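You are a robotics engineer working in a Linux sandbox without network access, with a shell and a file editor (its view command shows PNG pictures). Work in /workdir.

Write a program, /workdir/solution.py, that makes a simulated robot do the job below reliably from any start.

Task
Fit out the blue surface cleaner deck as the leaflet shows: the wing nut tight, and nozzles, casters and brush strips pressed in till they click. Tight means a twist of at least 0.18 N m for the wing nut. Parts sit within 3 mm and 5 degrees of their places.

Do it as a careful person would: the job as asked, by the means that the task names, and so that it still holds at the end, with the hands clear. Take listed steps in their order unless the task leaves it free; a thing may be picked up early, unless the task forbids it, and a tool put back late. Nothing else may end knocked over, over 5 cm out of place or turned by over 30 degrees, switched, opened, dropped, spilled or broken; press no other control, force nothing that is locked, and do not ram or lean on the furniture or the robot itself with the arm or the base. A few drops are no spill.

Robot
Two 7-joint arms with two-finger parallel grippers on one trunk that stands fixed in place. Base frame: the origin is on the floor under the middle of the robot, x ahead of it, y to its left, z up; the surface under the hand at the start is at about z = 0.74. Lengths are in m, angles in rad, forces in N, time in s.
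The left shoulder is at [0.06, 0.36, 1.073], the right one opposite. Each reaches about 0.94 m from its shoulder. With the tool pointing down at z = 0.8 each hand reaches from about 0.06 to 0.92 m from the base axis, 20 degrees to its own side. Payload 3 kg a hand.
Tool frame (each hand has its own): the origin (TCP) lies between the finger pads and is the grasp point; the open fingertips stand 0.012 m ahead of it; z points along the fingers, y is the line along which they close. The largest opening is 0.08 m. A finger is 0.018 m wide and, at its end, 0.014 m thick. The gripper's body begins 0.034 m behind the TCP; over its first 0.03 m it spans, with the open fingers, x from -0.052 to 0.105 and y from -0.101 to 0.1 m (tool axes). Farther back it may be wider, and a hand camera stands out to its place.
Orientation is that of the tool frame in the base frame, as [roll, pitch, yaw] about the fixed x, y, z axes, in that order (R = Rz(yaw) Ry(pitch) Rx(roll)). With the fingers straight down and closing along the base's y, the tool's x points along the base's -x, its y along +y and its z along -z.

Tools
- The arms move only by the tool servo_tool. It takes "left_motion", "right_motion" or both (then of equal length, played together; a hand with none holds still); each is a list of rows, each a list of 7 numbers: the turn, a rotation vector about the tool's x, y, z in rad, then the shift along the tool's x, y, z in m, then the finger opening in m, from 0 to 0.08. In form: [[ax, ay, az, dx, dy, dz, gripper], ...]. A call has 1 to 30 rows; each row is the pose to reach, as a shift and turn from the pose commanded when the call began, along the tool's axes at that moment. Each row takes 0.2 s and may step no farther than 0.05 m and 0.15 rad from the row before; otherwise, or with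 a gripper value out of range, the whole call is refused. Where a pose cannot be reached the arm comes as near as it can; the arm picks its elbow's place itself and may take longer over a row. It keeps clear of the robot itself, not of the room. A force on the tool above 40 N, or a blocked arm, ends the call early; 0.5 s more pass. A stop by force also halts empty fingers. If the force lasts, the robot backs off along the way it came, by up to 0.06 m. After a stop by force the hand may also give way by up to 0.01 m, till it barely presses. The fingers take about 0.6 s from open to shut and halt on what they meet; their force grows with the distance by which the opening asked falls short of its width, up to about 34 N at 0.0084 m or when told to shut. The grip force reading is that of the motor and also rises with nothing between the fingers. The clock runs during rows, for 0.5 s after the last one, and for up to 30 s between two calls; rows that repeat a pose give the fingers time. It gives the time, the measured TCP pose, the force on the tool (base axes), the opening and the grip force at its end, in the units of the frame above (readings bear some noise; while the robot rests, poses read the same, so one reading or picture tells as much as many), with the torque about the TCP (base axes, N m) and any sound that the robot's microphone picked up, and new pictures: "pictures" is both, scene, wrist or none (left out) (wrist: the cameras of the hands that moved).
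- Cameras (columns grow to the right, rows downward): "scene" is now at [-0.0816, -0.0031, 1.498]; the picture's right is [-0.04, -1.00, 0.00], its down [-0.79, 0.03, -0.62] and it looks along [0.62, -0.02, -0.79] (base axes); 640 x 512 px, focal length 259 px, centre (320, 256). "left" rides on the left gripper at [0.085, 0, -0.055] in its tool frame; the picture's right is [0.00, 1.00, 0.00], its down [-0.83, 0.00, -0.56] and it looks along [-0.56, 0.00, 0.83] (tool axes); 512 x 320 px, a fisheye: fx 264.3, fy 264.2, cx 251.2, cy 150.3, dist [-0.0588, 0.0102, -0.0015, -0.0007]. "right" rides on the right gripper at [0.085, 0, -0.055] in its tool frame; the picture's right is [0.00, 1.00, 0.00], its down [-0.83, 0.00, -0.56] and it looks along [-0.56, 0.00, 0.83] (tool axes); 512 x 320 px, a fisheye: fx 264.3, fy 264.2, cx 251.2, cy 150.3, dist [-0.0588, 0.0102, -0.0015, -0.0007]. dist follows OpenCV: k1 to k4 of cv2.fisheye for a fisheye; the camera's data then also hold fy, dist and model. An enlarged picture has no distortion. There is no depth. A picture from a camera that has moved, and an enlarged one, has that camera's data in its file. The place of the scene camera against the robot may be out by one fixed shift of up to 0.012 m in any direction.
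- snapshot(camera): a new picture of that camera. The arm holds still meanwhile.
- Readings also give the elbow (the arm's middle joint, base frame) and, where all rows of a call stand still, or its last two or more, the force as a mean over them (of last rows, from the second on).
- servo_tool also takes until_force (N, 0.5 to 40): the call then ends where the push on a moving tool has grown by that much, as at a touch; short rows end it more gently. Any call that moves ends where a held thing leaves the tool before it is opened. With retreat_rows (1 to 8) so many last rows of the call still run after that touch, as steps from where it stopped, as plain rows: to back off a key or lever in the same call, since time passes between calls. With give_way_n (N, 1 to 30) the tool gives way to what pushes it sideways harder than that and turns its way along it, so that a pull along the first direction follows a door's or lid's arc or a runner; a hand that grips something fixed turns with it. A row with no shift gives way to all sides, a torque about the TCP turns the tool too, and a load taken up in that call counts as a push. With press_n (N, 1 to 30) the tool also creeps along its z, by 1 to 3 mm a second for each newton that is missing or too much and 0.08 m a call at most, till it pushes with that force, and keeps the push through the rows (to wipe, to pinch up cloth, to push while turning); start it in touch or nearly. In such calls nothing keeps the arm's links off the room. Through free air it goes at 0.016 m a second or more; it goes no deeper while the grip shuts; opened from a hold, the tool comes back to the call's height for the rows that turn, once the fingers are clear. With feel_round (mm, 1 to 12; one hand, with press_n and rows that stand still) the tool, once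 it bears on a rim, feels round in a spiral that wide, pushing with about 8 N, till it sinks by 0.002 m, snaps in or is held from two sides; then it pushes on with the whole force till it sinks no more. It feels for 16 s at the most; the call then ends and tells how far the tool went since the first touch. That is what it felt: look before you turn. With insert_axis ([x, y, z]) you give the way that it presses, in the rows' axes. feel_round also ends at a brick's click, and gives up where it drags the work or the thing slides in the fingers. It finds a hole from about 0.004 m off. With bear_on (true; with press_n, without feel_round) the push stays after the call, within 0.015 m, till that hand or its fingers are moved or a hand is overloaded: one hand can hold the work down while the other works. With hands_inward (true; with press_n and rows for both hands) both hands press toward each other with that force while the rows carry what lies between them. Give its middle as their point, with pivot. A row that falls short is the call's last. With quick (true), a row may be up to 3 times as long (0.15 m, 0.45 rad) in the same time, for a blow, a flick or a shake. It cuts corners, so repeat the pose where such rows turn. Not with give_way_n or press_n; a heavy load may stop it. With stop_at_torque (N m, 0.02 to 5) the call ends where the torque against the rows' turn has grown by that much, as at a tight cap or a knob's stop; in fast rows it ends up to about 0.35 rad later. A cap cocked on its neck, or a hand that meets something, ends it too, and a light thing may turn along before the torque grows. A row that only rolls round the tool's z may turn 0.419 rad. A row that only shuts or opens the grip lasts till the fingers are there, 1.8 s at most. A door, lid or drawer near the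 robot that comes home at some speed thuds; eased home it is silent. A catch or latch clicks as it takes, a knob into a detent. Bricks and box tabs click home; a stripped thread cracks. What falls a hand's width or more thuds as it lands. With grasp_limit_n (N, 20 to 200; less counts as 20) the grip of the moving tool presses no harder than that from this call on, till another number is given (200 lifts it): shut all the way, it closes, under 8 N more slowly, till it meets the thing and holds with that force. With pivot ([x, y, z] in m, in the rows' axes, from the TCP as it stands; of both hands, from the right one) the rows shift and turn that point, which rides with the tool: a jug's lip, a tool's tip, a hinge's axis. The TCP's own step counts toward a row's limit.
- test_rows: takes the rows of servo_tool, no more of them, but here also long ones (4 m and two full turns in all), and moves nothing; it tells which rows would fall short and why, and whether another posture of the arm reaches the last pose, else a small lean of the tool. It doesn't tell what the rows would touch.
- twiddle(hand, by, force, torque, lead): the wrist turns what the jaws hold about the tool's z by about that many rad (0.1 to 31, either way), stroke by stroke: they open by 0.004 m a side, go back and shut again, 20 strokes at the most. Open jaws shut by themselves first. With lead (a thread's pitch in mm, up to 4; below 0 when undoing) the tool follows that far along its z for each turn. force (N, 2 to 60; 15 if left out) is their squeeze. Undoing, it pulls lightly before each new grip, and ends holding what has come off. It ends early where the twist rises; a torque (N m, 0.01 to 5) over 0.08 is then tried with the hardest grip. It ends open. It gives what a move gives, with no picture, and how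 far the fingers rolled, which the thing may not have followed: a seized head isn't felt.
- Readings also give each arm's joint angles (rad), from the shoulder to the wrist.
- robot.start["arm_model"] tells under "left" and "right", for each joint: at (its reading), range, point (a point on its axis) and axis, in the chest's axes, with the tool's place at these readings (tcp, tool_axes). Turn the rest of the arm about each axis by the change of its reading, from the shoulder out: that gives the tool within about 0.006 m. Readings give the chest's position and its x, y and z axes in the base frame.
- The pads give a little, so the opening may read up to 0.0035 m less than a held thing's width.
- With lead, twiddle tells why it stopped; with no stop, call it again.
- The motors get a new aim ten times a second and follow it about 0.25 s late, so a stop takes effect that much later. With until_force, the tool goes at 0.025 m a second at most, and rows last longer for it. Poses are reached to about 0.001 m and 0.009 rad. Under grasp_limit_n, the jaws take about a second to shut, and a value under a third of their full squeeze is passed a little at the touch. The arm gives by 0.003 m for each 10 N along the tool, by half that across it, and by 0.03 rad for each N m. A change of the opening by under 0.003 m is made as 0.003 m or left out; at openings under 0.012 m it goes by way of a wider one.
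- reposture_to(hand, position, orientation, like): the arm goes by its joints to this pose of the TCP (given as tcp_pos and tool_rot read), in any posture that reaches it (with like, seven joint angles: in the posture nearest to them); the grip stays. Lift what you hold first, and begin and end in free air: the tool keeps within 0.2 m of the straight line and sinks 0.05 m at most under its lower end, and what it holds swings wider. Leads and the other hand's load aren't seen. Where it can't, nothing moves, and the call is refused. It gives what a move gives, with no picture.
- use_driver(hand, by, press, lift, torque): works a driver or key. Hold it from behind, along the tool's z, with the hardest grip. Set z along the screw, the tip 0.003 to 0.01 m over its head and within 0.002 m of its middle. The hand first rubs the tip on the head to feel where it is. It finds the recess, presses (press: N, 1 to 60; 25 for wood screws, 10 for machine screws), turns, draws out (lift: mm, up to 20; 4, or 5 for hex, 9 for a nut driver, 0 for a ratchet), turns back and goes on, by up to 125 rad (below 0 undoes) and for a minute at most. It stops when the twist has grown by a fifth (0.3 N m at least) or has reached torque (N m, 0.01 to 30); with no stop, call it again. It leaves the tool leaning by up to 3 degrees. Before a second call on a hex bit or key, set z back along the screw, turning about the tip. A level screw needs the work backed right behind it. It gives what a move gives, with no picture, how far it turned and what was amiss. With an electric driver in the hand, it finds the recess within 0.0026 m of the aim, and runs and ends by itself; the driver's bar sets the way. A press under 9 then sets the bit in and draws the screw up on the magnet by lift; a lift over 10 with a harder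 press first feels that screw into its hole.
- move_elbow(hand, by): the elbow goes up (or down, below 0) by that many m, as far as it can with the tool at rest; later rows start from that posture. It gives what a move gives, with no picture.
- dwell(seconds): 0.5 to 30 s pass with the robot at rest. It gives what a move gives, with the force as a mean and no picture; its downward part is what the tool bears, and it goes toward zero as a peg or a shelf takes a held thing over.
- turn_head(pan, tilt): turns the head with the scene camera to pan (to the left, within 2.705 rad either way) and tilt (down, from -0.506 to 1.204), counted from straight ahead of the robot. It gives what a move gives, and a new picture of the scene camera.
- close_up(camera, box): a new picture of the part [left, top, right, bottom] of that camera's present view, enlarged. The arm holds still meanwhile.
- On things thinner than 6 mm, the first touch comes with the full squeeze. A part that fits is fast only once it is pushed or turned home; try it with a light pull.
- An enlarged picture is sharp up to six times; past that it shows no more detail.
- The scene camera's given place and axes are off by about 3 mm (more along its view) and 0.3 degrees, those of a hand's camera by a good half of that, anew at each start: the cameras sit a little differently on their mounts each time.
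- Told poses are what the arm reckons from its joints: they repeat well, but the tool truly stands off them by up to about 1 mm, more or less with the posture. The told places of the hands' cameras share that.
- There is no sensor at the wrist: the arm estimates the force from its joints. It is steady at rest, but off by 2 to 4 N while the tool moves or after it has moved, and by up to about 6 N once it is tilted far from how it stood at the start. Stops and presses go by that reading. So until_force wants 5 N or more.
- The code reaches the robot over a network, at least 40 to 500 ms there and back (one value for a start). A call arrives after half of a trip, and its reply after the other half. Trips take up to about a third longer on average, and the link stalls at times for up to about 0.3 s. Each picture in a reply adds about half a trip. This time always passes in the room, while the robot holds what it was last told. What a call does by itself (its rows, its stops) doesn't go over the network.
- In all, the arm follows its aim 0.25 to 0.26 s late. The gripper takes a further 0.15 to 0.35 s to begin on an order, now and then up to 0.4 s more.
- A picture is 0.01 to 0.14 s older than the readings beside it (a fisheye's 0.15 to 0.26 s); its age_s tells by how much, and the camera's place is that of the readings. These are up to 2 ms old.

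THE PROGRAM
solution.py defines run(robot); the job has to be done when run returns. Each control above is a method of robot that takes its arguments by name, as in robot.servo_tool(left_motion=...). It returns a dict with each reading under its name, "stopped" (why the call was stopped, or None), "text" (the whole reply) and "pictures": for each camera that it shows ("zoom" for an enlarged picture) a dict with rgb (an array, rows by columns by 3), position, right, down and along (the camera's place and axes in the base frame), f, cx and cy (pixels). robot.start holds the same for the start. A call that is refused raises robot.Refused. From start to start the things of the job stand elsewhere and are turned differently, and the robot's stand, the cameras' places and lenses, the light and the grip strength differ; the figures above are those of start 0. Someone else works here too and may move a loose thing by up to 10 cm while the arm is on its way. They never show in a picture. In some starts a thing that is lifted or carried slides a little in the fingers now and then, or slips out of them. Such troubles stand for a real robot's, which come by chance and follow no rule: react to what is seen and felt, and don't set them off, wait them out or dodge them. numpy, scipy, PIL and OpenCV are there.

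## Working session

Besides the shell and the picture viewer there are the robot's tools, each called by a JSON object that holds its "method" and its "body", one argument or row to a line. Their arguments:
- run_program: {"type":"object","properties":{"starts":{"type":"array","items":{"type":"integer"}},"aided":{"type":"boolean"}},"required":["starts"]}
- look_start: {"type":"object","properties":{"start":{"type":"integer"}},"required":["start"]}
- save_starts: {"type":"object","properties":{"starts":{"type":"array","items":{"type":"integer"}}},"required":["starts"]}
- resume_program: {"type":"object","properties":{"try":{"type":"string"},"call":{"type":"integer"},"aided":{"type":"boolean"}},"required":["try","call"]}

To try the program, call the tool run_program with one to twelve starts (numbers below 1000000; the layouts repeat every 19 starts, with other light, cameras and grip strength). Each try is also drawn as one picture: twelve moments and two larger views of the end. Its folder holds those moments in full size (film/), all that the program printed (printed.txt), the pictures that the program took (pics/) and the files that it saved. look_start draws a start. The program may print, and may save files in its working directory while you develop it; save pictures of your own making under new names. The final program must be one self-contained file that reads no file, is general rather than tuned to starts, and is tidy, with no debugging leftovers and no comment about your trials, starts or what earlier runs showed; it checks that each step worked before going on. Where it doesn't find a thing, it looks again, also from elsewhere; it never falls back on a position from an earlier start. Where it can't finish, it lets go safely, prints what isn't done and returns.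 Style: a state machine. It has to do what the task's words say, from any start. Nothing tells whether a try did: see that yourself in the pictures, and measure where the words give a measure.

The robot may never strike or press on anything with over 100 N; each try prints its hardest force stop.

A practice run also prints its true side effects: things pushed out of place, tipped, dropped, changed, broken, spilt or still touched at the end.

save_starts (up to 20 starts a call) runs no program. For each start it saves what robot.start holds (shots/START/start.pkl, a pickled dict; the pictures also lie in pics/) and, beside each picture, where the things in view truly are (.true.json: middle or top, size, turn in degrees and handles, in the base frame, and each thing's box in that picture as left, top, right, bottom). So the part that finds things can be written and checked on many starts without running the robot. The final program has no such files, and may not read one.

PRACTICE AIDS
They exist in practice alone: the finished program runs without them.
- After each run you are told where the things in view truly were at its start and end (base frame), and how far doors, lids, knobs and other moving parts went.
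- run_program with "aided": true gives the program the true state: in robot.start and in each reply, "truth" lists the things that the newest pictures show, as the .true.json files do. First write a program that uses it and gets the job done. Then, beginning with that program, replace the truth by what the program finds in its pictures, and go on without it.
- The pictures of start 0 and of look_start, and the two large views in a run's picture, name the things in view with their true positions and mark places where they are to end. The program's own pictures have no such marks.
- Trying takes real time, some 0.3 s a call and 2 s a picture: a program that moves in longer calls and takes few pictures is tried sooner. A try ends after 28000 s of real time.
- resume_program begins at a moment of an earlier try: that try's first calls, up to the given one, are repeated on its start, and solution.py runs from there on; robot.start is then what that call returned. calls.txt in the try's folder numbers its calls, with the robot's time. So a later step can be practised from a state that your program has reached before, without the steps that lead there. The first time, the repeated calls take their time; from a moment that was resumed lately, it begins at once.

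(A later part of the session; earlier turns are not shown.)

```bash
cd /workdir/dev; sed -n 1,330p p9_job.py
```

```text
# ---------------------------------------------------------------- the job

PITCH, NUT_TRAVEL = 1 * MM, 6.8 * MM
DECK_LIFT = 0.045
MOST_SETBACKS, MOST_LIFTS = 14, 5


class Step:
    """One part to fit: its seat and its mate in the frame of the thing that takes it.

    It fits again after a turn by period; entry is the height over the seat at which it meets its mate.
    """

    def __init__(self, kind, host, seat, period, entry, mate, mate_pose):
        self.kind, self.host, self.seat, self.period = kind, host, seat, period
        self.entry, self.mate, self.mate_pose = entry * MM, mate, mate_pose
        self.clicks, self.thing = kind in ("nozzle", "caster", "strip"), None


def leaflet_steps(deck):
    """The steps in the leaflet's order; of like parts, those that sit far from the robot come first."""
    far_first = lambda turns, point: sorted(turns, key=lambda pose: -carry(deck @ pose, point)[0])
    steps = [Step(kind, "deck", shift(z=height * MM), period, 89 - height, "spindle", np.eye(4))
             for kind, height, period in (("bearing", 52, 15), ("bar", 61, 180), ("nut", 77, 15))]
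    for end in (shift(0.092), shift(-0.092)):
        steps.append(Step("nozzle", "bar", raised(end, 0.018), 15, 13, "bar end", end))
    for lug in far_first(LUGS, X):
        socket = shift(*carry(lug, X * SOCKET_RADIUS * MM))
        steps.append(Step("caster", "deck", raised(socket, SOCKET_TOP * MM), 360, 18, "socket", socket))
    for quarter in far_first(symmetric_turns(90), X):
        steps.append(Step("strip", "deck", raised(quarter, 0.069), 360, 11, "groove", np.eye(4)))
    return steps


class Job:
    """The state machine.  Each state is a method that does its work, checks it and returns the next state."""

    def __init__(self, robot):
        self.rig = Rig(robot)
        self.bench = Bench(self.rig)
        self.pilot = Pilot(self.rig, self.bench)
        self.steps, self.step, self.setbacks = [], None, 0
        self.thing, self.visit, self.handover, self.aside = None, None, None, False
        self.sought, self.viewpoints, self.hints_left = None, [], 0
        self.lay, self.clicks, self.deck_astray, self.lifts_left = None, 0, False, MOST_LIFTS

    def run(self, state=None):
        state = state or self.prepare
        while state:
            try:
                state = state()
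            except (Setback, ValueError, self.rig.robot.Refused) as trouble:
                print(f"{state.__name__}: {trouble}")
                self.setbacks += 1
                state = self.recover
            if self.setbacks > MOST_SETBACKS and state not in (self.tick_off, self.next_step, self.finish, None):
                state = self.give_up

    # ------------------------------------------------------------ helpers

    @property
    def hand(self):
        """The hand that holds a part."""
        return next((hand for hand in self.rig.loads if hand != self.bench.holder), None)

    def host(self, step):
        return self.bench.deck if step.host == "deck" else next(s.thing for s in self.steps if s.kind == step.host)

    @property
    def seat_pose(self):
        return self.host(self.step).pose @ self.step.seat

    def planner(self, thing, room=None, held=False):
        step = self.step
        seats = [self.seat_pose @ spin for spin in symmetric_turns(step.period)]
        return Planner(self.pilot, room or self.bench.room(thing), thing.kind, seats, step.entry + 0.018, held)

    def plan_search(self, kind=None, first=()):
        """Lists what to look at, and from where: these first, then all the bench, then under the deck.

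        With no eye given, a point is looked at from all sides, for a part of that kind that lies anyhow.
        """
        deck = self.bench.middle
        self.sought, self.viewpoints, self.hints_left = kind, list(first), 4
        for ahead, aside in ((-0.13, -0.3), (0.17, -0.3), (-0.12, 0.12), (0.05, 0.36), (0.12, 0.05), (0.03, -0.42)):
            point = deck + [ahead, aside, 0]
            self.viewpoints.append((point, point + 0.42 * Z))
        for angle in np.array([180, -90, 90, -20, 20]) * DEG:
            out, up = (0.34, 0.14) if abs(angle) > 1 else (0.25, 0.27)
            self.viewpoints.append((deck + 0.12 * heading(angle), deck + out * heading(angle) + up * Z))
        self.viewpoints += [(deck + aside * Y, None) for aside in (0, -0.3, 0.3) if kind]

    def miss(self, thing, plainly=False):
        """Drops what is known of a part, and plans to look for it from where it was last."""
        point = thing.centre * [1, 1, 0] + (TABLE + 0.02) * Z
        first = [(point, None), (point, point + 0.31 * Z)]
        self.bench.forget(thing)
        self.plan_search(thing.kind, first[::-1] if plainly else first)

    def look_on(self):
        bench = self.bench
        bench.hints = [hint for hint in bench.hints if all(norm(hint - thing.cloud()).min() > 0.02 for thing in bench.loose())]
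        point, eye = self.viewpoints[0]
        if eye is None:
            return self.hunt(self.sought, self.viewpoints.pop(0)[0])
        low = eye[2] < TABLE + 0.28
        if low and bench.hints and self.hints_left:
            self.hints_left -= 1
            point = bench.hints.pop(0)
            eye = point + 0.3 * Z + 0.1 * unit((point - bench.middle) * [1, 1, 0])
        else:
            self.viewpoints.pop(0)
        hand = self.pilot.aim(point, eye)
        if hand:
            bench.notice(hand)
            if low and not bench.every("bearing"):
                bench.peer(hand, point, "bearing")

    def views_round(self, point, radius, height, *but):
        views = []
        for aside in (0.12 * Y, -0.12 * X, -0.12 * Y):
            hand = self.pilot.aim(point, point + aside + height * Z)
            views += [self.bench.view(hand, point, radius, *but)] if hand else []
        return views

    def hunt(self, kind, point):
        """Looks round that point for a part that may lie anyhow: first widely, then closely."""
        fit = self.bench.stray(kind, self.views_round(point, 0.2, 0.3))
        if fit and fit.merit > 0.15:
            point = carry(fit.pose, SHAPES[kind].centre)
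            closer = self.bench.stray(kind, self.views_round(point, SHAPES[kind].radius + 0.025, 0.27))
            fit = closer if closer and closer.merit > fit.merit - 0.15 else fit
            if fit.merit > 0.33:
                self.bench.add(kind, fit.pose)

    def candidates(self):
        """The parts that would do for the step; one that has fallen on the deck goes first."""
        things = self.bench.loose(self.step.kind)
        fallen = [thing for thing in things if thing.centre[2] > TABLE + 0.04 and norm(thing.centre - self.bench.middle) < 0.2]
        return fallen if fallen and self.setbacks < MOST_SETBACKS / 2 else things

    def is_home(self, thing):
        """Whether a part that was lost from sight sits in its place, and has clicked if it should."""
        anchor = thing.shape.centre * (thing.kind == "strip")
        return (norm(carry(thing.pose, anchor) - carry(self.seat_pose, anchor)) < 2.5 * MM and thing.pose[2, 2] > 0.997
                and thing.kind != "nut" and (self.rig.clicks > self.clicks or not self.step.clicks))

    def is_trapped(self, thing, wholly):
        """Whether the deck in its cradle leaves no easy way to a part, or if wholly, no way at all."""
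        if self.bench.overhang(thing.cloud()) < -0.04 or not (self.lifts_left or self.bench.holder):
            return False
        planner = self.planner(thing, self.bench.bare_room())
        return not (planner.picks(thing.pose) or wholly and planner.tight_picks(thing.pose))

    def best_of(self, things, find):
        """Plans the easiest pick of any of these things; tells whether there is one."""
        options = [(pick, thing) for thing in things for pick in find(self.planner(thing), thing.pose)]
        if options:
            self.visit, self.thing = min(options, key=lambda option: option[0].cost)
        return bool(options)

    def take(self, hand, thing, grip):
        """Shuts the fingers, and checks by their width that they hold the thing."""
        self.rig.stay(hand, opening=0)
        if not -5 * MM < self.rig.width(hand) - grip.width < 3 * MM:
            return False
        self.bench.forget(thing)
        grip = grip.moved_to(inverse(thing.pose) @ self.rig.tool(hand))
        self.rig.loads[hand] = Load(thing, grip.leaning(0) if grip.lean else grip, self.rig.width(hand))
        return True

    def grasp(self, thing, visit, tool):
        """From the visit's hover, takes the thing with the tool at that pose."""
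        rig, hand = self.rig, visit.hand
        self.pilot.failed.append((hand, visit.hover))
        rig.glide(hand, backed(tool, 0.05), backed(tool, 0.022), opening=visit.opening, rest=3)
        if rig.glide(hand, tool, until_force=10) > 2.5 * MM or not self.take(hand, thing, visit.grip):
            self.let_go(hand, visit.opening, HOVER)
            if thing.kind in PARTS:
                self.miss(thing, plainly=True)
            raise Setback(f"the fingers did not get hold of the {thing.kind}")
        self.pilot.failed.pop()

    def let_go(self, hand, opening, back=0.045):
        """Opens the fingers and draws the hand back along them."""
        rig = self.rig
        if hand in rig.loads:
            pose, thing = rig.load_pose(hand), rig.loads.pop(hand).thing
            if all(load.thing is not thing for load in rig.loads.values()):
                thing.pose = pose
                self.bench.things.append(thing)
        rig.stay(hand, opening=opening)
        rig.glide(hand, backed(rig.tool(hand), 0.015), backed(rig.tool(hand), back), step=0.02)

    def take_deck(self, hands):
        """Takes the deck by its spindle, with the first of these hands that can, and lifts it.

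        If the nut is on, that is the handle, and it has to be tightened anew afterwards.
        """
        deck = self.bench.deck
        handle = next((thing for thing in self.bench.assembly if thing.kind == "nut"), deck)
        planner = self.planner(handle)
        visits = [visit for visit in planner.picks(handle.pose) or planner.tight_picks(handle.pose)
                  if tilt_of(inverse(deck.pose) @ visit.tool) < 14 * DEG and visit.grip.width < 0.02]
        if not visits:
            raise Setback("no hand gets at the spindle")
        visit = min(visits, key=lambda visit: visit.cost + 3 * hands.index(visit.hand))
        self.pilot.travel(visit.hand, visit.hover, visit.joints)
        self.deck_astray = True
        self.grasp(deck, visit, visit.tool)
        self.steps[2].thing = None
        self.rig.glide(visit.hand, raised(self.rig.tool(visit.hand), DECK_LIFT), step=0.006, until_force=35)
        return visit.hand

    def sight_deck(self, hand):
        """Looks with the other hand whether the deck has turned between the pads."""
        bench, load, pose, other = self.bench, self.rig.loads[hand], self.rig.load_pose(hand), OTHER[hand]
        bench.move_deck(pose)
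        if self.pilot.aim(bench.deck.centre, bench.deck.centre + [0, 0.27 * self.rig.arms[other].side, 0.22]):
            bench.follow_deck([bench.view(other, bench.deck.centre, 0.22)])
            self.pilot.park(other)
        yaw = yaw_of(inverse(pose) @ bench.deck.pose)
        if abs(yaw) > DEG:
            load.grip = load.grip.moved_to(turn(Z, -yaw) @ load.grip.pose)

    def strip_view(self, hand, *but):
        """A view of a strip in the hand, from the fingers to its end on the camera's side."""
        end = carry(self.rig.load_pose(hand), strip_end(self.rig.loads[hand].grip))
        return self.bench.view(hand, 0.6 * end + 0.4 * self.rig.tool(hand)[:3, 3], 0.065, *but)

    def measure_load(self, hand, eyes=None):
        """Finds how the part sits between the pads; tells how far it has slid."""
        load, tool, before = self.rig.loads[hand], self.rig.tool(hand), self.rig.load_pose(hand)
        shape, looks, curved = load.thing.shape, close_looks(load.thing.kind), load.thing.kind == "strip"
        views = [self.strip_view(hand) if curved and eye == hand else
                 self.bench.view(eye, carry(before, shape.centre), min(shape.radius, 0.09) + 0.012) for eye in eyes or [hand]]
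        fit = (looks.curve_in_grip if curved else looks.in_grip)(views, tool, inverse(load.grip.pose))
        if fit.score < (0.5 if curved and not eyes else 0.25):
            self.aside = True
            raise Setback(f"the {load.thing.kind} does not show as it should in the {hand} hand")
        load.grip = load.grip.moved_to(inverse(fit.pose) @ tool)
        distance, angle = gap_between(before @ shift(*shape.centre), fit.pose @ shift(*shape.centre))
        return distance > 4 * MM or angle > 8 * DEG

    def sight_seat(self, hand, seat):
        """The seat as it shows from the hand that hovers over it."""
        step, host = self.step, self.host(self.step)
        mate, shape = host.pose @ step.mate_pose, SHAPES[step.mate]
        if step.kind == "strip":
            fit = Fit(shape, mate, [self.strip_view(hand, host)], [0.002, 0.002, 0.02, 3 * MM, 3 * MM, 0.3 * MM], (3, 2, 1, 0.7))
            change = fit.pose @ inverse(mate) @ seat
            return shift(*change[:2, 3], seat[2, 3]) @ turn(Z, yaw_of(change)) if fit.score > 0.2 else seat
        point = carry(seat, SHAPES[step.kind].centre * [1, 1, 0])
        view = self.bench.view(hand, point + 0.012 * Z, 0.04, host)
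        fit = Fit(shape, mate, [view], [0.002, 0.002, 0.005, 3 * MM, 3 * MM, 0.3 * MM], (4, 2, 1, 0.7))
        if fit.score < 0.35 or sum(match.shown for match in fit.matches) < 60:
            return seat
        change = shift(*(carry(fit.pose @ inverse(mate), point) - point) * [1, 1, 0])
        if step.kind == "bearing":
            host.pose = self.bench.cradle.pose = change @ host.pose
        return change @ seat

    def height_over(self, hand, seat):
        centre = SHAPES[self.step.kind].centre
        return (carry(self.rig.load_pose(hand), centre) - carry(seat, centre))[2]

    def press(self, hand, force, **options):
        down = self.rig.tool(hand)[:3, :3].T @ -Z
        self.rig.stay(hand, 6, press_n=force, insert_axis=down.tolist(), **options)

    def lead_in(self, hand, seat):
        """Puts a strip into the groove with one end first, draws that end up to its rib, and brings the rest down."""
        grip = self.rig.loads[hand].grip
        centre, end, side = seat[:3, 3], carry(seat, strip_end(grip) * [1, 1, 0]), np.sign(strip_end(grip)[1])
        poses = [turn_about(centre, side * along / STRIP_RADIUS * Z) @ turn_about(end, side * lean * DEG * unit(centre - end))
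                 @ seat @ grip.pose for along, lean in ((-3, 5.5), (0.6, 5.5), (0.8, 0))]
        self.rig.glide(hand, raised(poses[0], 0.015), step=0.01, rest=2)
        self.rig.glide(hand, *(raised(pose, 3.5 * MM) for pose in poses), step=0.002, until_force=15)

    def insert(self, hand, seat):
        """Lowers the part onto its mate and presses it home; tells whether it got there."""
        rig, step, grip, clicks = self.rig, self.step, self.rig.loads[hand].grip, self.rig.clicks
        low = {"nut": NUT_TRAVEL + 2 * MM, "caster": 5 * MM, "nozzle": 6 * MM, "strip": 6 * MM}.get(step.kind, 2 * MM)
        if step.kind == "strip":
            self.lead_in(hand, seat)
        else:
            rig.glide(hand, raised(seat, step.entry + 4 * MM) @ grip.pose, step=0.01, rest=2)
        for _ in range(3):
            height = self.height_over(hand, seat)
            rig.glide(hand, raised(rig.tool(hand), -height - 2 * MM), step=0.003, until_force=7)
            if self.height_over(hand, seat) > low:
                self.press(hand, 9)
            if self.height_over(hand, seat) < low or step.kind == "strip":
                break
            self.press(hand, 10, feel_round=4)
        if self.height_over(hand, seat) > low:
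            return False
        for force in (14, 19, 24, 30) if step.clicks else (8,):
            self.press(hand, force)
            if rig.clicks > clicks:
                return self.height_over(hand, seat) < low
        return not step.clicks

    def sits(self, hand, thing):
        """Whether a close look shows a fitted part in its place."""
        view = self.bench.view(hand, thing.centre, min(thing.shape.radius, 0.1) + 0.015, thing)
        if thing.kind == "strip":
            return LOOKS["strip"].paint_share(thing.pose, view)[0] > 0.5
        fit = Fit(thing.shape, thing.pose, [view], [0.02, 0.02, 0.1, MM, MM, 3 * MM], (4, 2, 1))
        distance, angle = gap_between(fit.pose, thing.pose)
        if fit.score > 0.3 and distance < 3.5 * MM and thing.kind in ("bar", "nut"):
            thing.pose = thing.pose @ turn(Z, yaw_of(inverse(thing.pose) @ fit.pose))
        return fit.score > 0.3 and distance < 3.5 * MM

    def stroke(self, hand, angle, pace, torque):
        """Takes the nut and turns it on; tells whether the twist grew by that torque."""
        tool, count = self.rig.tool(hand), int(angle / pace) + 1
        poses = [tool @ turn(Z, a) @ shift(z=PITCH * a / (2 * np.pi)) for a in np.linspace(0, angle, count + 1)]
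        stopped = self.rig.play(hand, poses + poses[-1:], 0, stop_at_torque=torque)["stopped"]
        if not 10 * MM < self.rig.width(hand) < 22 * MM or (stopped and "torque" not in stopped):
            self.let_go(hand, 0.052)
            raise Setback("the fingers do not hold the wing nut by its hub")
        return bool(stopped)

    # ------------------------------------------------------------ states

    def prepare(self):
        for hand in HANDS:
```

```bash
cd /workdir/dev; sed -n 331,660p p9_job.py; cat log.py
```

```text
            self.rig.calibrate(hand)
        return self.find_deck

    def find_deck(self):
        for hand in HANDS:
            self.pilot.park(hand)
        for pan, tilt in ((0, 0.87), (0.4, 0.8), (-0.4, 0.8), (0, 0.6)):
            if not self.bench.deck:
                self.bench.find_deck(pan, tilt)
        if not self.bench.deck:
            return self.give_up
        hand = self.pilot.aim(self.bench.middle, self.bench.middle + 0.42 * Z - 0.02 * self.setbacks * X)
        if not hand:
            return self.give_up
        self.bench.measure_deck(hand)
        self.steps = leaflet_steps(self.bench.deck.pose)
        self.bench.notice(hand)
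        self.plan_search()
        return self.survey

    def survey(self):
        """Looks over the bench until all parts are found."""
        if not (self.bench.lacks(*PARTS, "block") and self.viewpoints):
            return self.next_step
        self.look_on()
        return self.survey

    def next_step(self):
        self.step = next((step for step in self.steps if not step.thing), None)
        self.setbacks, self.pilot.failed, self.viewpoints, self.clicks = 0, [], [], self.rig.clicks
        if not self.step:
            return self.finish
        if not self.bench.loose(self.step.kind):
            self.plan_search(self.step.kind)
        return self.choose

    def search(self):
        """Looks on until the part that is sought shows."""
        self.look_on()
        return self.search if self.viewpoints and self.bench.lacks(self.sought) else self.choose

    def choose(self):
        """Picks the part, the hand and the grip that get it to its seat most easily."""
        bench, limit = self.bench, 12
        if self.viewpoints and bench.lacks(self.sought):
            return self.search
        if bench.holder:
            return self.uncover
        for self.thing in bench.assembly:
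            if self.thing.kind == self.step.kind == "nut":
                return self.tighten
        for self.thing in bench.loose():
            if self.thing.kind == self.step.kind and self.is_home(self.thing):
                self.thing.pose = shift(*self.seat_pose[:3, 3]) @ turn(Z, yaw_of(self.thing.pose))
                return self.tick_off
            if self.is_trapped(self.thing, wholly=True):
                return self.lift_deck
        self.visit, self.aside = None, False
        for thing in self.candidates():
            planner = self.planner(thing)
            pick, limit = planner.best_pick(planner.picks(thing.pose), limit)
            if pick:
                self.thing, self.visit = thing, pick
        return self.pick if self.visit else self.make_room

    def make_room(self):
        """No part of the kind can go to its seat from where it lies: one of them, or what hems it in, is moved."""
        things, self.aside = self.candidates(), True
        if not things:
            return self.give_up
        if self.best_of(things, Planner.picks):
            return self.pick
        near = [(other, thing) for thing in things for other in self.bench.loose()
                if other is not thing and norm(other.cloud() - thing.centre).min() < 0.11]
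        in_the_way = [other for other, thing in near if self.planner(thing, self.bench.room(thing, other)).picks(thing.pose)]
        if self.best_of(in_the_way, Planner.picks):
            return self.pick
        for self.thing in things if self.setbacks > 1 + len(self.bench.assembly) else ():
            if self.is_trapped(self.thing, wholly=False):
                return self.lift_deck
        if self.best_of(things, Planner.tight_picks) or self.best_of([other for other, _ in near], Planner.picks):
            return self.pick
        self.pilot.failed = []
        self.miss(things[0])
        raise Setback(f"no hand gets at the {self.step.kind}")

    def lift_deck(self):
        """Holds the deck aside, away from a part that lies under it."""
        rig, bench = self.rig, self.bench
        self.lifts_left -= 1
        hand = self.take_deck(sorted(HANDS, key=lambda hand: rig.arms[hand].side * (self.thing.centre - bench.middle)[1]))
        side = np.sign((bench.middle - self.thing.centre)[1] + 0.03 * rig.arms[hand].side)
        rig.glide(hand, shift(y=0.24 * side) @ rig.tool(hand), step=0.008)
        return self.uncover

    def uncover(self):
        """While the deck is held aside, moves a part out from under its place."""
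        self.bench.move_deck(self.rig.load_pose(self.bench.holder))
        under, self.aside = [thing for thing in self.bench.loose() if self.is_trapped(thing, wholly=False)], True
        return self.pick if self.best_of(under, Planner.picks) or self.best_of(under, Planner.tight_picks) else self.lower_deck

    def lower_deck(self):
        """Sets the deck back in its cradle, and feels round where it comes down on the cradle's cheeks."""
        rig, bench = self.rig, self.bench
        hand = bench.holder or self.take_deck(HANDS)
        self.pilot.park(OTHER[hand])
        rig.glide(hand, raised(bench.cradle.pose @ rig.loads[hand].grip.pose, DECK_LIFT), step=0.008)
        self.sight_deck(hand)
        home = bench.cradle.pose @ rig.loads[hand].grip.pose
        rig.glide(hand, raised(home, DECK_LIFT), raised(home, 0.015), step=0.008)
        for size in (1.5, 2.5, 3.5, 4.5):
            if rig.glide(hand, raised(home, -MM), step=0.002, until_force=10) < 2.5 * MM:
                break
            level = raised(home, rig.tool(hand)[2, 3] - home[2, 3] - 1.5 * MM)
            rig.play(hand, [shift(*size * MM * reach * heading(12 * reach)) @ level @ turn(Z, size * reach * np.sin(31 * reach) / 200)
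                            for reach in np.linspace(0.1, 1, 28)] + [level] * 2)
        bench.move_deck(rig.load_pose(hand))
        self.let_go(hand, 0.03, HOVER)
        return self.check_deck

    def check_deck(self):
        """Looks whether the deck sits in its cradle."""
        bench = self.bench
        bench.follow_deck(self.views_round(bench.deck.centre, 0.26, 0.34, bench.deck))
        if not bench.cradled():
            self.setbacks += 1
            return self.lower_deck
        self.deck_astray = False
        bench.move_deck(bench.cradle.pose)
        return self.next_step

    def pick(self):
        rig, bench, thing, visit, hand = self.rig, self.bench, self.thing, self.visit, self.visit.hand
        self.pilot.travel(hand, visit.hover, visit.joints)
        if rig.opening[hand] < OPEN and bench.room().hand_room(visit.hover, OPEN) > 0:
            rig.stay(hand, opening=OPEN)
        if not bench.confirm(hand, thing):
            self.miss(thing)
            self.pilot.failed.append((hand, visit.hover))
            raise Setback(f"the {thing.kind} is not where it was")
        tool, room = thing.pose @ visit.grip.pose, bench.room(thing)
        distance, angle = gap_between(tool, visit.tool)
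        tool = frame((turn(Z, yaw_of(tool @ inverse(visit.tool))) @ visit.tool)[:3, :3], [*tool[:2, 3], visit.tool[2, 3]])
        if distance > 0.012 or angle > 12 * DEG or room.hand_room(tool, visit.opening, visit.grip.width) < -1.2 * MM:
            raise Setback(f"the {thing.kind} lies otherwise than it seemed")
        self.grasp(thing, visit, tool)
        self.lay, tool = thing.pose, rig.tool(hand)
        roofed = not bench.holder and bench.overhang(thing.cloud()) > -2 * MM
        up = 0.002 if roofed or room.hand_room(raised(tool, 0.024), rig.width(hand)) < 0 else 0.024
        rig.glide(hand, raised(tool, up), raised(backed(tool, HOVER - up), up), step=0.015)
        return self.lay_down if self.aside else self.route

    def route(self):
        """Decides what the hand that holds the part does with it."""
        load = self.rig.loads[self.hand]
        onward = self.planner(load.thing, held=True).onward(self.hand, load.grip)
        if isinstance(onward, Handover):
            self.handover = onward
            return self.hand_over
        self.visit = onward
        return self.seat if onward else self.lay_down

    def hand_over(self):
        rig, giver, taker = self.rig, self.handover.giver, self.handover.taker
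        load = rig.loads[giver.hand]
        self.pilot.travel(giver.hand, giver.tool, giver.joints)
        if rig.opening[taker.hand] < OPEN:
            rig.stay(taker.hand, opening=OPEN)
        self.pilot.travel(taker.hand, taker.hover, taker.joints)
        if self.measure_load(giver.hand, HANDS) or Planner.between_hands(load.grip, taker.grip) < -3 * MM:
            self.pilot.park(taker.hand)
            raise Setback(f"the {load.thing.kind} has slid in the fingers")
        shape, before = close_looks(load.thing.kind).shape, rig.load_pose(giver.hand)
        view = self.bench.view(taker.hand, carry(before, shape.centre), shape.radius + 0.012)
        load.thing.pose = Fit(shape, before, [view], [0.02] * 3 + [1.5 * MM] * 3, (3, 1.5, 0.7)).pose
        tool = load.thing.pose @ taker.grip.pose
        rig.glide(taker.hand, backed(tool, 0.03), opening=taker.opening, rest=3)
        if rig.glide(taker.hand, tool, until_force=10) > 2.5 * MM or not self.take(taker.hand, load.thing, taker.grip):
            self.let_go(taker.hand, taker.opening, 0.08)
            self.pilot.park(taker.hand)
            raise Setback(f"the {taker.hand} hand did not get hold of the {load.thing.kind}")
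        self.let_go(giver.hand, giver.opening, 0.08)
        self.pilot.park(giver.hand)
        self.measure_load(taker.hand)
        return self.route

    def lay_down(self):
        """Puts the load on a free spot of the bench, if it can one from which it can be fitted."""
        rig, hand = self.rig, self.hand
        load = rig.loads[hand]
        now, later = self.planner(load.thing, held=True), self.planner(load.thing)
        spots, upright = self.bench.free_spots(hand, self.lay[:3, 3]), DOWN @ inverse(load.grip.pose)
        visits = list(itertools.islice(now.layings(hand, load.grip, (self.lay, upright), spots, 2), 12))
        visit = visits[0] if visits else now.setting(hand, load.grip, self.lay, 0.05)
        if not visit:
            raise Setback(f"there is no room to lay the {load.thing.kind} down")
        if load.thing.kind == self.step.kind:
            every_way = itertools.islice(now.layings(hand, load.grip, (self.lay,), spots, 12), 300)
            visit = later.useful(every_way, directly=True) or later.useful(visits, directly=False) or visit
        self.pilot.travel(hand, visit.hover, visit.joints)
        rig.glide(hand, raised(visit.tool, 0.015))
        rig.glide(hand, raised(visit.tool, -0.001), step=0.003, until_force=6)
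        self.let_go(hand, visit.opening, HOVER)
        self.miss(load.thing, plainly=True)
        self.setbacks += 1
        return self.choose

    def seat(self):
        rig, visit, hand = self.rig, self.visit, self.hand
        thing = self.thing
        self.pilot.travel(hand, visit.hover, visit.joints)
        if self.measure_load(hand):
            raise Setback(f"the {thing.kind} has slid in the fingers")
        seat = self.sight_seat(hand, visit.part)
        if not self.insert(hand, seat):
            rig.glide(hand, raised(rig.tool(hand), self.step.entry + 0.015 - self.height_over(hand, seat)), until_force=15)
            raise Setback(f"the {thing.kind} did not go home")
        if thing.kind == "nut":
            seat = raised(seat, self.height_over(hand, seat))
        self.let_go(hand, visit.opening)
        thing.pose, thing.fitted = seat, True
        if not self.sits(hand, thing):
            self.miss(thing)
            raise Setback(f"the {thing.kind} does not show in its place")
        return self.tighten if thing.kind == "nut" else self.tick_off

    def tick_off(self):
        self.step.thing, self.thing.fitted = self.thing, True
        print(f"{self.step.kind} fitted")
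        return self.next_step

    def tighten(self):
        """Turns the wing nut down in half turns until the twist rises, and tries that twist once more."""
        rig, nut = self.rig, self.thing
        planner, options = self.planner(nut), []
        for hand, half in itertools.product(HANDS, symmetric_turns(180)):
            grip = half @ shift(z=0.0162) @ DOWN
            found = planner.posture(hand, [backed(nut.pose @ grip, HOVER), nut.pose @ grip])
            if found:
                moves = np.abs(found[1] - rig.joints(hand)).max()
                options.append((found[0] + 0.2 * moves + 3 * (rig.arms[hand].roll_room(found[1]) < 1.6), hand, grip, found[1]))
        if not options:
            return self.give_up
        _, hand, grip, joints = min(options, key=lambda option: option[0])
        self.pilot.travel(hand, backed(nut.pose @ grip, HOVER), joints)
        rig.stay(hand, opening=0.052)
        view = self.bench.view(hand, nut.centre, 0.035, nut)
        fits = [Fit(nut.shape, nut.pose @ turn(Z, k * np.pi / 6), [view], [0.005, 0.005, 0.2, 2 * MM, 2 * MM, 0.5 * MM],
                    (4, 2, 1, 0.6)) for k in range(-3, 3)]
        nut.pose = max(fits, key=lambda fit: fit.score).pose
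        nut.pose = shift(*nut.pose[:3, 3]) @ turn(Z, yaw_of(nut.pose))
        rig.glide(hand, backed(nut.pose @ grip, 0.025))
        if rig.glide(hand, nut.pose @ grip, until_force=10) > 2.5 * MM:
            self.let_go(hand, 0.052)
            raise Setback("the fingers do not get round the wing nut")
        middle = nut.pose[:3, 3]
        for _ in range(24):
            astray = (middle - rig.tool(hand)[:3, 3]) * [1, 1, 0]
            if norm(astray) > MM:
                rig.glide(hand, shift(*astray) @ rig.tool(hand))
            tight = self.stroke(hand, np.clip(rig.arms[hand].roll_room(rig.joints(hand)) - 0.8, 0.3, 4.4), 0.41, 0.5)
            if tight:
                rig.stay(hand, opening=0.022)
                tight = self.stroke(hand, 0.6, 0.08, 0.4)
            nut.pose = rig.tool(hand) @ inverse(grip)
            if tight:
                break
            rig.play(hand, [rig.tool(hand) @ turn(Z, -k * np.pi / 8) for k in range(9)], 0.052)
        self.let_go(hand, 0.052)
        nut.pose = shift(*nut.pose[:2, 3], TABLE + self.step.seat[2, 3]) @ turn(Z, yaw_of(nut.pose))
        if not (tight and self.sits(hand, nut)):
            raise Setback("the wing nut is not down and tight")
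        self.sits(hand, self.steps[1].thing)
        return self.tick_off

    def recover(self):
        """Takes stock after a setback."""
        rig, bench = self.rig, self.bench
        for hand in rig.emptied():
            pose, thing = rig.load_pose(hand), rig.loads.pop(hand).thing
            if thing is bench.deck:
                bench.move_deck(pose)
                bench.things.append(thing)
            elif all(load.thing is not thing for load in rig.loads.values()):
                thing.pose = pose
                self.miss(thing)
        if not self.step:
            return self.survey if self.steps else self.find_deck
        if self.hand:
            return self.lay_down if self.aside or self.setbacks % 4 == 0 else self.route
        if self.deck_astray and not bench.holder:
            return self.check_deck
        return self.choose

    def give_up(self):
        """Puts down what the hands still hold: in good order if it can, or else on what lies below."""
        rig = self.rig
        for hand in list(rig.loads)[::-1]:
            for orderly in (True, False):
                try:
                    if hand in rig.emptied():
                        del rig.loads[hand]
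                    elif hand in rig.loads and orderly:
                        self.lower_deck() if hand == self.bench.holder else self.lay_down()
                    elif hand in rig.loads:
                        rig.glide(hand, raised(rig.tool(hand), TABLE - rig.tool(hand)[2, 3]), step=0.004, until_force=8)
                        self.let_go(hand, rig.width(hand) + 0.012, HOVER)
                except (Setback, rig.robot.Refused) as trouble:
                    print(trouble)
        return self.finish

    def finish(self):
        missing = [step.kind for step in self.steps if not step.thing] if self.steps else list(PARTS)
        print("not done: " + ", ".join(missing) if missing else "all parts are fitted")
        try:
            for hand in HANDS:
                self.pilot.park(hand)
        except (Setback, self.rig.robot.Refused) as trouble:
            print(trouble)


def run(robot):
    Job(robot).run()


# ================================================================ development layer
import pickle,time,base64,zlib,sys,traceback
np.set_printoptions(precision=3,suppress=True,linewidth=200)
LOG=open('log.txt','w',buffering=1); N=dict(calls=0,pics=0,t0=time.time())
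def log(*a): print('%4d %5.0f'%(N['calls'],time.time()-N['t0']),*a,file=LOG)
_print=print
def print(*a,**k):
    _print(*a,**k)
    if 'file' not in k: log('##',*a)
def draw(view,items):
    im=view.rgb[:,:,::-1].copy()
    for k,(shape,pose) in enumerate(items):
        sh=shape.visible(carry(inverse(pose),view.eye)); P=carry(pose,shape.points[sh]); P=P[view.shows(P,shape)]
        for u,v in view.project(P): cv2.circle(im,(int(round(u*16)),int(round(v*16))),10,[(0,255,255),(255,0,255),(255,255,0)][k%3],-1,cv2.LINE_AA,4)
    return im
NAMES={id(s):k for k,s in SHAPES.items()}
FITS=[]; VIEWS=[]
def flush():
    for n,v in VIEWS:
        best={}
        for f,shape in FITS:
            if any(m.view is v for m in f.matches):
                q=getattr(f,'merit',f.score)
                if id(shape) not in best or q>best[id(shape)][0]: best[id(shape)]=(q,f,shape)
        B=sorted(best.values(),key=lambda b:-b[0])[:2]
        im=draw(v,[(b[2],b[1].pose) for b in B]); txt=' '.join('%s %.2f/%.2f/%.2f'%(NAMES.get(id(b[2])),b[0],b[1].score,b[1].seen) for b in B)
        cv2.putText(im,'%d %s'%(n,txt),(3,16),0,.55,(255,255,255),3); cv2.putText(im,'%d %s'%(n,txt),(3,16),0,.55,(0,0,0),1)
        cv2.imwrite('v%04d.jpg'%n,im); log('     view',n,txt,*[carry(b[1].pose,b[2].centre).round(4) for b in B[:1]])
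        pickle.dump(dict(f=v.f,cx=v.middle[0]+.5,cy=v.middle[1]+.5,pose=v.pose,png=cv2.imencode('.png',v.rgb)[1],screens=[(NAMES.get(id(s)) or s.opening,p) for s,p in v.screens],fits=[(NAMES.get(id(b[2])),b[1].pose) for b in B]),open('v%04d.pkl'%n,'wb'))
    FITS.clear(); VIEWS.clear()
def wrap(cls,name):
    def deco(g):
        f=getattr(cls,name); w=lambda *a,**k:g(f,*a,**k); w.__name__=name; setattr(cls,name,w)
    return deco
_hs=hand_shape
def hand_shape(o): s=_hs(o); s.opening=o; return s
@wrap(Fit,'__init__')
def _(f,s,shape,*a,**k): f(s,shape,*a,**k); FITS.append((s,shape))
@wrap(Bench,'view')
def _(f,s,*a): v=f(s,*a); VIEWS.append((N['calls'],v)); return v
@wrap(Bench,'head_view')
def _(f,s,*a): v=f(s,*a); VIEWS.append((N['calls'],v)); return v
@wrap(Bench,'add')
def _(f,s,k,p): t=f(s,k,p); log('   + ',k,t.centre,'yaw %.0f'%(yaw_of(p)/DEG),'z',p[2,:3].round(1)); return t
@wrap(Bench,'forget')
def _(f,s,t): log('   - ',t.kind,t.centre); f(s,t)
@wrap(Rig,'call')
def _(f,s,c,**k):
    if c!='close_up': flush()
    t=s.reading['clock']; N['calls']+=1
    try: return f(s,c,**k)
    except s.robot.Refused as e: log('     REFUSED',c,e); raise
    finally:
        r=s.reading
        if c not in('close_up','turn_head'):
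            o={a:b for a,b in k.items() if 'motion' not in a and a not in('position','orientation','like','hand','insert_axis')}
            h=k.get('hand') or ('left' if 'left_motion' in k else 'right')
            extra=[l[:150] for l in r.get('text','').split('\n') if l and not l.startswith(('left_','right_','left joints','right joints','chest','head','clock','stops so')) and not (r['stopped'] and l.startswith('stopped in'))]
            log('      ',c[:5],h[0],o or '','dt %.1f'%(r['clock']-t),np.array(r[h+'_tcp_pos']).round(4).tolist(),'F',r[h+'_ft_force'],'Tz',r[h+'_ft_torque'][2],'w',r[h+'_grip_width'],'j7',r[h+'_joint angles'][6],(r['stopped'] or '')[:95],*extra)
@wrap(Job,'height_over')
def _(f,s,h,seat):
    d=inverse(seat)@s.rig.load_pose(h); z=f(s,h,seat); log('     over %.1f'%(z/MM),(d[:2,3]/MM).round(1),(rotvec_of(d)/DEG).round(1)); return z
@wrap(Job,'measure_load')
def _(f,s,h,*a):
    A=s.rig.load_pose(h); T=inverse(s.rig.tool(h)); r=f(s,h,*a); B=s.rig.load_pose(h); c=s.rig.loads[h].thing.shape.centre
    log('     in hand',((carry(T@B,c)-carry(T@A,c))/MM).round(1),(rotvec_of(T@B@inverse(T@A))/DEG).round(1)); return r
@wrap(Job,'sight_seat')
def _(f,s,h,seat): r=f(s,h,seat); log('     seat moved',((r-seat)[:3,3]/MM).round(1)); return r
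@wrap(Pilot,'aim')
def _(f,s,p,e): r=f(s,p,e); log('   aim',(p-s.bench.deck.pose[:3,3]).round(2),r); return r
class P(pickle.Pickler):
    def persistent_id(s,o):
        if isinstance(o,Shape): return NAMES[id(o)]
        if type(o).__name__=='Robot': return 'robot'
    def reducer_override(s,o):
        if type(o).__name__ in CLS and not isinstance(o,type): return (list,(),None,iter(['@obj',type(o).__name__,o.__dict__]))
        return NotImplemented
CLS=('Job','Rig','Bench','Pilot','Thing','Load','Grip','Visit','Handover','Step','Arm','Shove')
def upgrade(r):
    if isinstance(r,Grip) and not hasattr(r,'lean'): r.lean=0.
    if isinstance(r,Bench) and not hasattr(r,'cradle'): r.cradle=Thing('cradle',r.deck.pose); r.things.append(r.cradle)
    if isinstance(r,Step) and r.kind=='strip': r.mate='groove'
    if isinstance(r,Job) and not hasattr(r,'sought'): r.sought=None; r.viewpoints=[]; r.clicks=r.rig.clicks; r.deck_astray=False
    if isinstance(r,Job) and not hasattr(r,'lifts_left'): r.lifts_left=4
    return r
def revive(o,seen):
    if id(o) in seen: return seen[id(o)]
    if isinstance(o,list) and o and isinstance(o[0],str) and o[0]=='@obj':
        r=seen[id(o)]=object.__new__(globals()[o[1]]); r.__dict__.update({k:revive(v,seen) for k,v in o[2].items()}); return upgrade(r)
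    if isinstance(o,list): r=seen[id(o)]=[]; r.extend(revive(v,seen) for v in o); return r
    if isinstance(o,dict): r=seen[id(o)]={}; r.update({k:revive(v,seen) for k,v in o.items()}); return r
    return o
def thaw(data,robot):
    import io
    U=type('U',(pickle.Unpickler,),dict(persistent_load=lambda s,p:robot if p=='robot' else SHAPES[p]))
    return revive(U(io.BytesIO(data)).load(),{})
STATES='prepare find_deck survey next_step search choose make_room pick route hand_over lay_down seat tighten recover give_up finish lift_deck uncover lower_deck check_deck tick_off'.split()
def state_wrap(name):
    def g(f,s):
        flush(); v=s.visit; info=''
        if name in('pick','seat'): info=(s.thing.kind,v.hand,'tilt %.0f'%(tilt_of(v.tool)/DEG),'cost %.1f'%v.cost,'at',v.tool[:3,3].round(3).tolist(),'spot',(v.grip.spot/MM).round().tolist(),'w %.0f'%(v.grip.width/MM),'aside' if s.aside else '')
        if name=='hand_over': info=('cost %.1f'%s.handover.cost,'spot',(s.handover.taker.grip.spot/MM).round().tolist(),'w %.0f'%(s.handover.taker.grip.width/MM))
        s.rig.reading={k:x for k,x in s.rig.reading.items() if k not in('pictures','truth')}
        s.rig.lenses={c:dict(p,rgb=np.zeros(p['rgb'].shape[:2]+(0,))) for c,p in s.rig.lenses.items()}
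        import os; fn='s%04d_%s.pkl'%(N['calls'],name)
        while os.path.exists(fn): fn=fn[:-4]+'2.pkl'
        P(open(fn,'wb')).dump(s)
        if name in STOP: return None
        try: return f(s)
        finally: flush()
    if hasattr(Job,name): wrap(Job,name)(g)
for name in STATES: state_wrap(name)
STOP=(); RESUME=None
def run(robot):
    try: run2(robot)
    except Exception as e:
        log(traceback.format_exc()); tb=[f for f in traceback.extract_tb(e.__traceback__) if f.name not in('_','g','<lambda>')]
        _print('CRASH',repr(e)[:150],[(f.name,f.lineno) for f in tb[-3:]],tb[-1].line[:120])
def run2(robot):
    if RESUME:
        N['calls'],name,data=RESUME; job=thaw(zlib.decompress(base64.b64decode(data)),robot); job.run(getattr(job,name))
    else: job=Job(robot); job.run()
    log('end clock',job.rig.reading['clock'])
```

```bash
cd /workdir; cat dev/off.py; cat vs.py; cat dev/p3_fit.py; grep -h "view.* bar " runs/052_start31/log.txt | head -20
```

```text
import glob,os,sys,pickle,time
_cwd=os.getcwd(); os.makedirs('/tmp/off',exist_ok=True); os.chdir('/tmp/off')
for _f in sorted(glob.glob('/workdir/dev/p[0-9]*.py')): exec(compile(open(_f).read(),_f,'exec'))
_src=open('/workdir/dev/log.py').read()
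exec(_src[:_src.index('@wrap(Fit')]); exec(_src[_src.index('class P('):_src.index('STATES=')])
print=_print; os.chdir(_cwd); sys.path.insert(0,'/workdir')
from mont import mont
class Robot:
    class Refused(Exception): pass
def state(run,n):
    f=sorted(glob.glob(f'/workdir/runs/{run}*/s{n:04d}_*.pkl' if isinstance(n,int) else f'/workdir/runs/{run}*/s{n}*.pkl'),key=len)[0]; return thaw(open(f,'rb').read(),Robot())
def getview(run,n):
    d=pickle.load(open(glob.glob(f'/workdir/runs/{run}*/v{n:04d}.pkl')[0],'rb')); d['rgb']=cv2.imdecode(d['png'],1)
    v=View(d,d['pose'],[(SHAPES[s] if isinstance(s,str) else hand_shape(s),p) for s,p in d['screens']]); v.fits=d['fits']; return v
import sys,glob,cv2,os
from mont import mont
run=sys.argv[1]; F=sorted(glob.glob(f'/workdir/runs/{run}*/v*.jpg'))
ims=[cv2.imread(min(F,key=lambda f:abs(int(f[-8:-4])-int(n)))) for n in sys.argv[2:]]
ims=[cv2.resize(i,(512,512)) for i in ims]; mont(ims,'/workdir/v/a.png',min(4,len(ims)),.7 if len(ims)>2 else 1)


# ---------------------------------------------------------------- pictures

# Ranges of hue, saturation and lightness; the bench has lightness 1.
COLOURS = {"red": ((-20, 10), (0.33, 1), (0.3, 9)), "green": ((100, 160), (0.47, 1), (0.25, 9)),
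           "brass": ((35, 64), (0.56, 1), (0.4, 9)), "wood": ((12, 44), (0.16, 0.68), (0.5, 9)),
           "blue": ((205, 240), (0.4, 1), (0.3, 9)), "black": ((0, 360), (0, 0.45), (0, 0.6)),
           "white": ((0, 360), (0, 0.3), (1.25, 9))}


def camera_pose(picture):
    axes = np.array([picture["right"], picture["down"], picture["along"]], float).T
    return frame(Rotation.from_matrix(axes).as_matrix(), picture["position"])


class View:
    """A picture without distortion, with its camera's pose and the things that hide parts of it."""

    def __init__(self, picture, pose, screens=()):
        self.rgb = np.asarray(picture["rgb"])
        self.f = picture["f"]
        self.middle = np.array([picture["cx"], picture["cy"]]) - 0.5
        self.size = np.array(self.rgb.shape[1::-1])
        self.pose, self.eye = pose, pose[:3, 3]
        self.screens, self.known = list(screens), []
        self.slopes = {}

    def project(self, points):
        local = (np.asarray(points) - self.eye) @ self.pose[:3, :3]
        return self.middle + self.f * local[..., :2] / np.maximum(local[..., 2:], 1e-3)

    def on_level(self, pixels, z):
        """Where the rays through these pixels meet a level plane."""
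        flat = (np.asarray(pixels, float) - self.middle) / self.f
        rays = np.concatenate([flat, np.ones_like(flat[..., :1])], axis=-1) @ self.pose[:3, :3].T
        return self.eye + rays * ((z - self.eye[2]) / np.minimum(rays[..., 2:], -1e-3))

    def shows(self, points, owner=None):
        """Which points are in the picture and hidden by nothing, leaving aside the shape that they belong to."""
        pixels = self.project(points)
        shown = np.all((pixels >= 2) & (pixels <= self.size - 3), axis=-1)
        for shape, pose in self.screens:
            if shape is not owner:
                back = inverse(pose)
                shown[shown] = ~shape.hidden(carry(back, points[shown]), carry(back, self.eye))
        return shown

    def scale(self, point):
        """Pixels to the metre at that point."""
        return self.f / max(norm(point - self.eye), 0.02)

    def masks(self):
        """For each colour, where the picture has it.  Colours are judged against the grey of the bench."""
        soft = cv2.GaussianBlur(self.rgb.astype(np.float32), (0, 0), 0.7) + 1
        width, height = self.size // 5
        inner = soft[height:-height, width:-width]
        plain = inner[(np.ptp(inner, axis=2) < 0.2 * inner.max(axis=2)) & (inner.max(axis=2) > 50)]
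        grey = np.median(plain, axis=0) if len(plain) > 2000 else np.float32(110)
        hue, depth, light = cv2.split(cv2.cvtColor(soft / grey, cv2.COLOR_RGB2HSV))
        masks = {colour: ((hue - hues[0]) % 360 <= hues[1] - hues[0]) & (depth >= depths[0]) & (depth <= depths[1])
                 & (light >= lights[0]) & (light <= lights[1]) for colour, (hues, depths, lights) in COLOURS.items()}
        widest = int(min(0.055 * self.scale(self.on_level(self.size / 2, TABLE)), 250))
        masks["black"] &= light < 0.58 * cv2.morphologyEx(light, cv2.MORPH_CLOSE, np.ones((widest, widest)))
        masks["bright"] = masks["white"] & (light > 1.3 * cv2.morphologyEx(light, cv2.MORPH_OPEN, np.ones((widest, widest))))
        return masks

    def without_blue(self):
        """The view with all that is blue painted over in plain grey; whatever is dark in it counts as black."""
        red, _, blue = cv2.split(cv2.GaussianBlur(self.rgb.astype(np.float32), (0, 0), 1))
        cover = np.clip(((blue - red) / (blue + red + 20) - 0.12) / 0.18, 0, 1)[..., None]
        cx, cy = self.middle + 0.5
        view = View({"rgb": self.rgb * (1 - cover) + 130 * cover, "f": self.f, "cx": cx, "cy": cy}, self.pose, self.screens)
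        view.masks = {"black": view.rgb.max(axis=2) < 90}
        return view

    def outline(self, shape, pose, grow=0.0):
        """The pixels that a thing covers."""
        mask = np.zeros(self.size[::-1], np.uint8)
        for solid in shape.solids:
            corners = carry(pose, solid.corners)
            if ((corners - self.eye) @ self.pose[:3, 2]).min() > 0.01:
                cv2.fillConvexPoly(mask, cv2.convexHull(np.round(self.project(corners)).astype(np.int32)), 1)
        return cv2.distanceTransform(1 - mask, cv2.DIST_L2, 3) <= grow * self.scale(self.on_level(self.size / 2, TABLE))

    def covered(self, shape):
        """The pixels of the things of that shape which are known already."""
        return np.any([self.outline(shape, pose, 3 * MM) for other, pose in self.known if other is shape], axis=0)

    def blobs(self, colour, z, skip=False):
        """The patches of a colour, large ones first: the middle pixel of each, and its area at about that height."""
        mask = (self.masks[colour] & ~np.asarray(skip)).astype(np.uint8)
        _, _, stats, middles = cv2.connectedComponentsWithStats(cv2.morphologyEx(mask, cv2.MORPH_CLOSE, np.ones((3, 3))))
        return [(middle, count / self.scale(self.on_level(middle, z)) ** 2)
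                for middle, count in sorted(zip(middles[1:], stats[1:, 4]), key=lambda blob: -blob[1]) if count > 5]

    def slope(self, blur):
        """The picture's slopes along its columns and rows, at about that blur."""
        level = int(np.clip(round(2 * np.log2(max(blur, 0.7))), -1, 7))
        if level not in self.slopes:
            sigma = 2 ** (level / 2)
            soft = cv2.GaussianBlur(self.rgb.astype(np.float32), (0, 0), sigma)
            gain = np.hypot(sigma, 1.0) * 2.5 / 8
            self.slopes[level] = [cv2.Sobel(soft, cv2.CV_32F, *d) * gain for d in ((1, 0), (0, 1))]
        return self.slopes[level]


def sample(image, pixels):
    pixels = pixels.astype(np.float32)
    return cv2.remap(image, pixels[..., 0], pixels[..., 1], cv2.INTER_LINEAR, borderMode=cv2.BORDER_REPLICATE)


class Match:
    """The picture's edges next to the edges of a shape at a pose."""

    def __init__(self, shape, pose, view, reach):
        shown = shape.visible(carry(inverse(pose), view.eye))
        self.whole = shape.weight[shown].sum()
        shown = shown[view.shows(carry(pose, shape.points[shown]), shape)]
        self.view, self.local, self.shown = view, shape.points[shown], shape.weight[shown].sum()
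        scale = view.scale(carry(pose, shape.centre))
        points = carry(pose, self.local)
        pixels = view.project(points)
        along, dark = (view.project(points + way[shown] @ pose[:3, :3].T * 1e-4) - pixels
                       for way in (shape.along, shape.dark))
        self.share = shape.weight[shown] * np.minimum(norm(along) / 1e-4 / scale, 1)
        along = unit(along)
        self.across = along[:, ::-1] * [1, -1]
        self.span = max(reach * scale, 2.0)
        self.edge, self.clear = pixels, np.zeros(len(pixels))
        if len(pixels):
            self.search(pixels, along, np.sign(np.sum(dark * self.across, axis=1)))

    def search(self, pixels, along, dark_side):
        steps = np.linspace(-1, 1, 21) * self.span
        probes = pixels[:, None] + steps[None, :, None] * self.across[:, None]
        dx, dy = (sample(s, probes) for s in self.view.slope(self.span / 7))
        square, aslant = (dx * d[:, 0, None, None] + dy * d[:, 1, None, None] for d in (self.across, along))
        square, aslant = norm(square) * (square.sum(axis=2) * dark_side[:, None] <= 0), norm(aslant)
        rise = square[:, 1:-1]
        peak = (rise >= square[:, :-2]) & (rise > square[:, 2:]) & (rise > 9) & (rise > 1.6 * aslant[:, 1:-1])
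        merit = peak * rise / (rise + 40) * np.exp(-0.5 * (steps[1:-1] / (0.6 * self.span)) ** 2)
        rows, best = np.arange(len(pixels)), merit.argmax(axis=1) + 1
        before, at, after = (square[rows, best + k] for k in (-1, 0, 1))
        between = np.clip(0.5 * (before - after) / np.minimum(before - 2 * at + after, -1e-6), -0.5, 0.5)
        self.edge = pixels + (steps[best] + between * (steps[1] - steps[0]))[:, None] * self.across
        self.clear = (merit.max(axis=1) > 0) * at / (at + 20)

    def misses(self, pose):
        return np.sum((self.edge - self.view.project(carry(pose, self.local))) * self.across, axis=1)

    def equations(self, pose, centre):
        """Normal equations for a small turn about the centre and a shift."""
        points, rot = carry(pose, self.local), self.view.pose[:3, :3]
        local = (points - self.view.eye) @ rot
        depth = local[:, 2:]
        pull = np.hstack([self.across, -np.sum(self.across * local[:, :2], axis=1, keepdims=True) / depth])
        pull = pull * self.view.f / depth @ rot.T
        rows, miss = np.hstack([np.cross(points - centre, pull), pull]), self.misses(pose)
        weight = self.share * self.clear / (1 + (miss / (0.3 * self.span)) ** 2) ** 2 / (0.5 * self.span) ** 2
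        return rows.T @ (rows * weight[:, None]), rows.T @ (miss * weight)


class Fit:
    """A pose fitted to pictures: score is the share of the edges in view that were found, seen the share in view."""

    def __init__(self, shape, guess, views, leeway, reaches, axes=None):
        """leeway: how far the guess may be out, as three turns and three shifts along these axes."""
        basis = np.kron(np.eye(2), np.eye(3) if axes is None else axes[:3, :3])
        stiffness = basis @ np.diag(1 / np.square(leeway)) @ basis.T
        pose, home = guess, carry(guess, shape.centre)
        for reach in reaches:
            matches = [Match(shape, pose, view, reach * MM) for view in views]
            for _ in range(3):
                centre = carry(pose, shape.centre)
                lhs = stiffness.copy()
                rhs = -stiffness @ np.concatenate([rotvec_of(pose @ inverse(guess)), centre - home])
                for match in matches:
                    a, b = match.equations(pose, centre)
                    lhs, rhs = lhs + a, rhs + b
                step = np.linalg.solve(lhs, rhs)
                pose = shift(*step[3:]) @ turn_about(centre, step[:3]) @ pose
        found = sum((m.share * (m.clear > 0) * (np.abs(m.misses(pose)) < 0.45 * m.span)).sum() for m in matches)
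        self.pose, self.matches = pose, matches
        self.score = found / max(sum(m.share.sum() for m in matches), 1e-6)
        self.seen = sum(m.shown for m in matches) / max(sum(m.whole for m in matches), 1e-6)
  30   104      view 26 bar 0.69/0.71/1.00 [ 0.491 -0.447  0.749]
  30   104      view 28 bar 0.18/0.21/0.49 [ 0.305 -0.171  0.749]
 122   374      view 122 bar 0.70/0.73/0.79 [ 0.491 -0.448  0.749]
 135   406      view 134 bar 0.69/0.69/0.69 [ 0.471 -0.001  0.96 ]
 135   406      view 135 bar 0.69/0.69/0.69 [ 0.471 -0.001  0.96 ]
 150   467      view 148 bar 0.62/0.62/0.71 [0.478 0.004 0.988]
 150   467      view 149 bar 0.62/0.62/0.71 [0.478 0.004 0.988]
 150   467      view 150 bar 0.74/0.74/0.88 [0.479 0.005 0.988]
 159   488      view 159 bar 0.74/0.74/0.67 [0.479 0.005 0.987]
 164   503      view 163 bar 0.82/0.82/0.67 [ 0.515 -0.069  0.857]
 171   519      view 171 bar 0.75/0.75/0.90 [ 0.515 -0.07   0.811]
 257   760      view 257 bar 0.63/0.63/0.91 [ 0.514 -0.071  0.81 ]
 290   842      view 290 bar end 0.47/0.47/1.00 [0.514 0.022 0.811]
 304   952      view 304 bar end 0.52/0.52/1.00 [0.514 0.022 0.811]
 322  1061      view 322 bar end 0.34/0.34/1.00 [0.517 0.021 0.811]
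 336  1179      view 336 bar end 0.44/0.44/1.00 [0.515 0.023 0.811]
 430  1538      view 430 bar end 0.40/0.40/1.00 [0.514 0.021 0.811]
 481  1779      view 481 bar end 0.34/0.34/1.00 [0.517 0.022 0.811]
 495  1901      view 495 bar end 0.45/0.45/1.00 [0.515 0.024 0.811]
 509  2026      view 509 bar end 0.26/0.26/1.00 [0.515 0.022 0.811]
```

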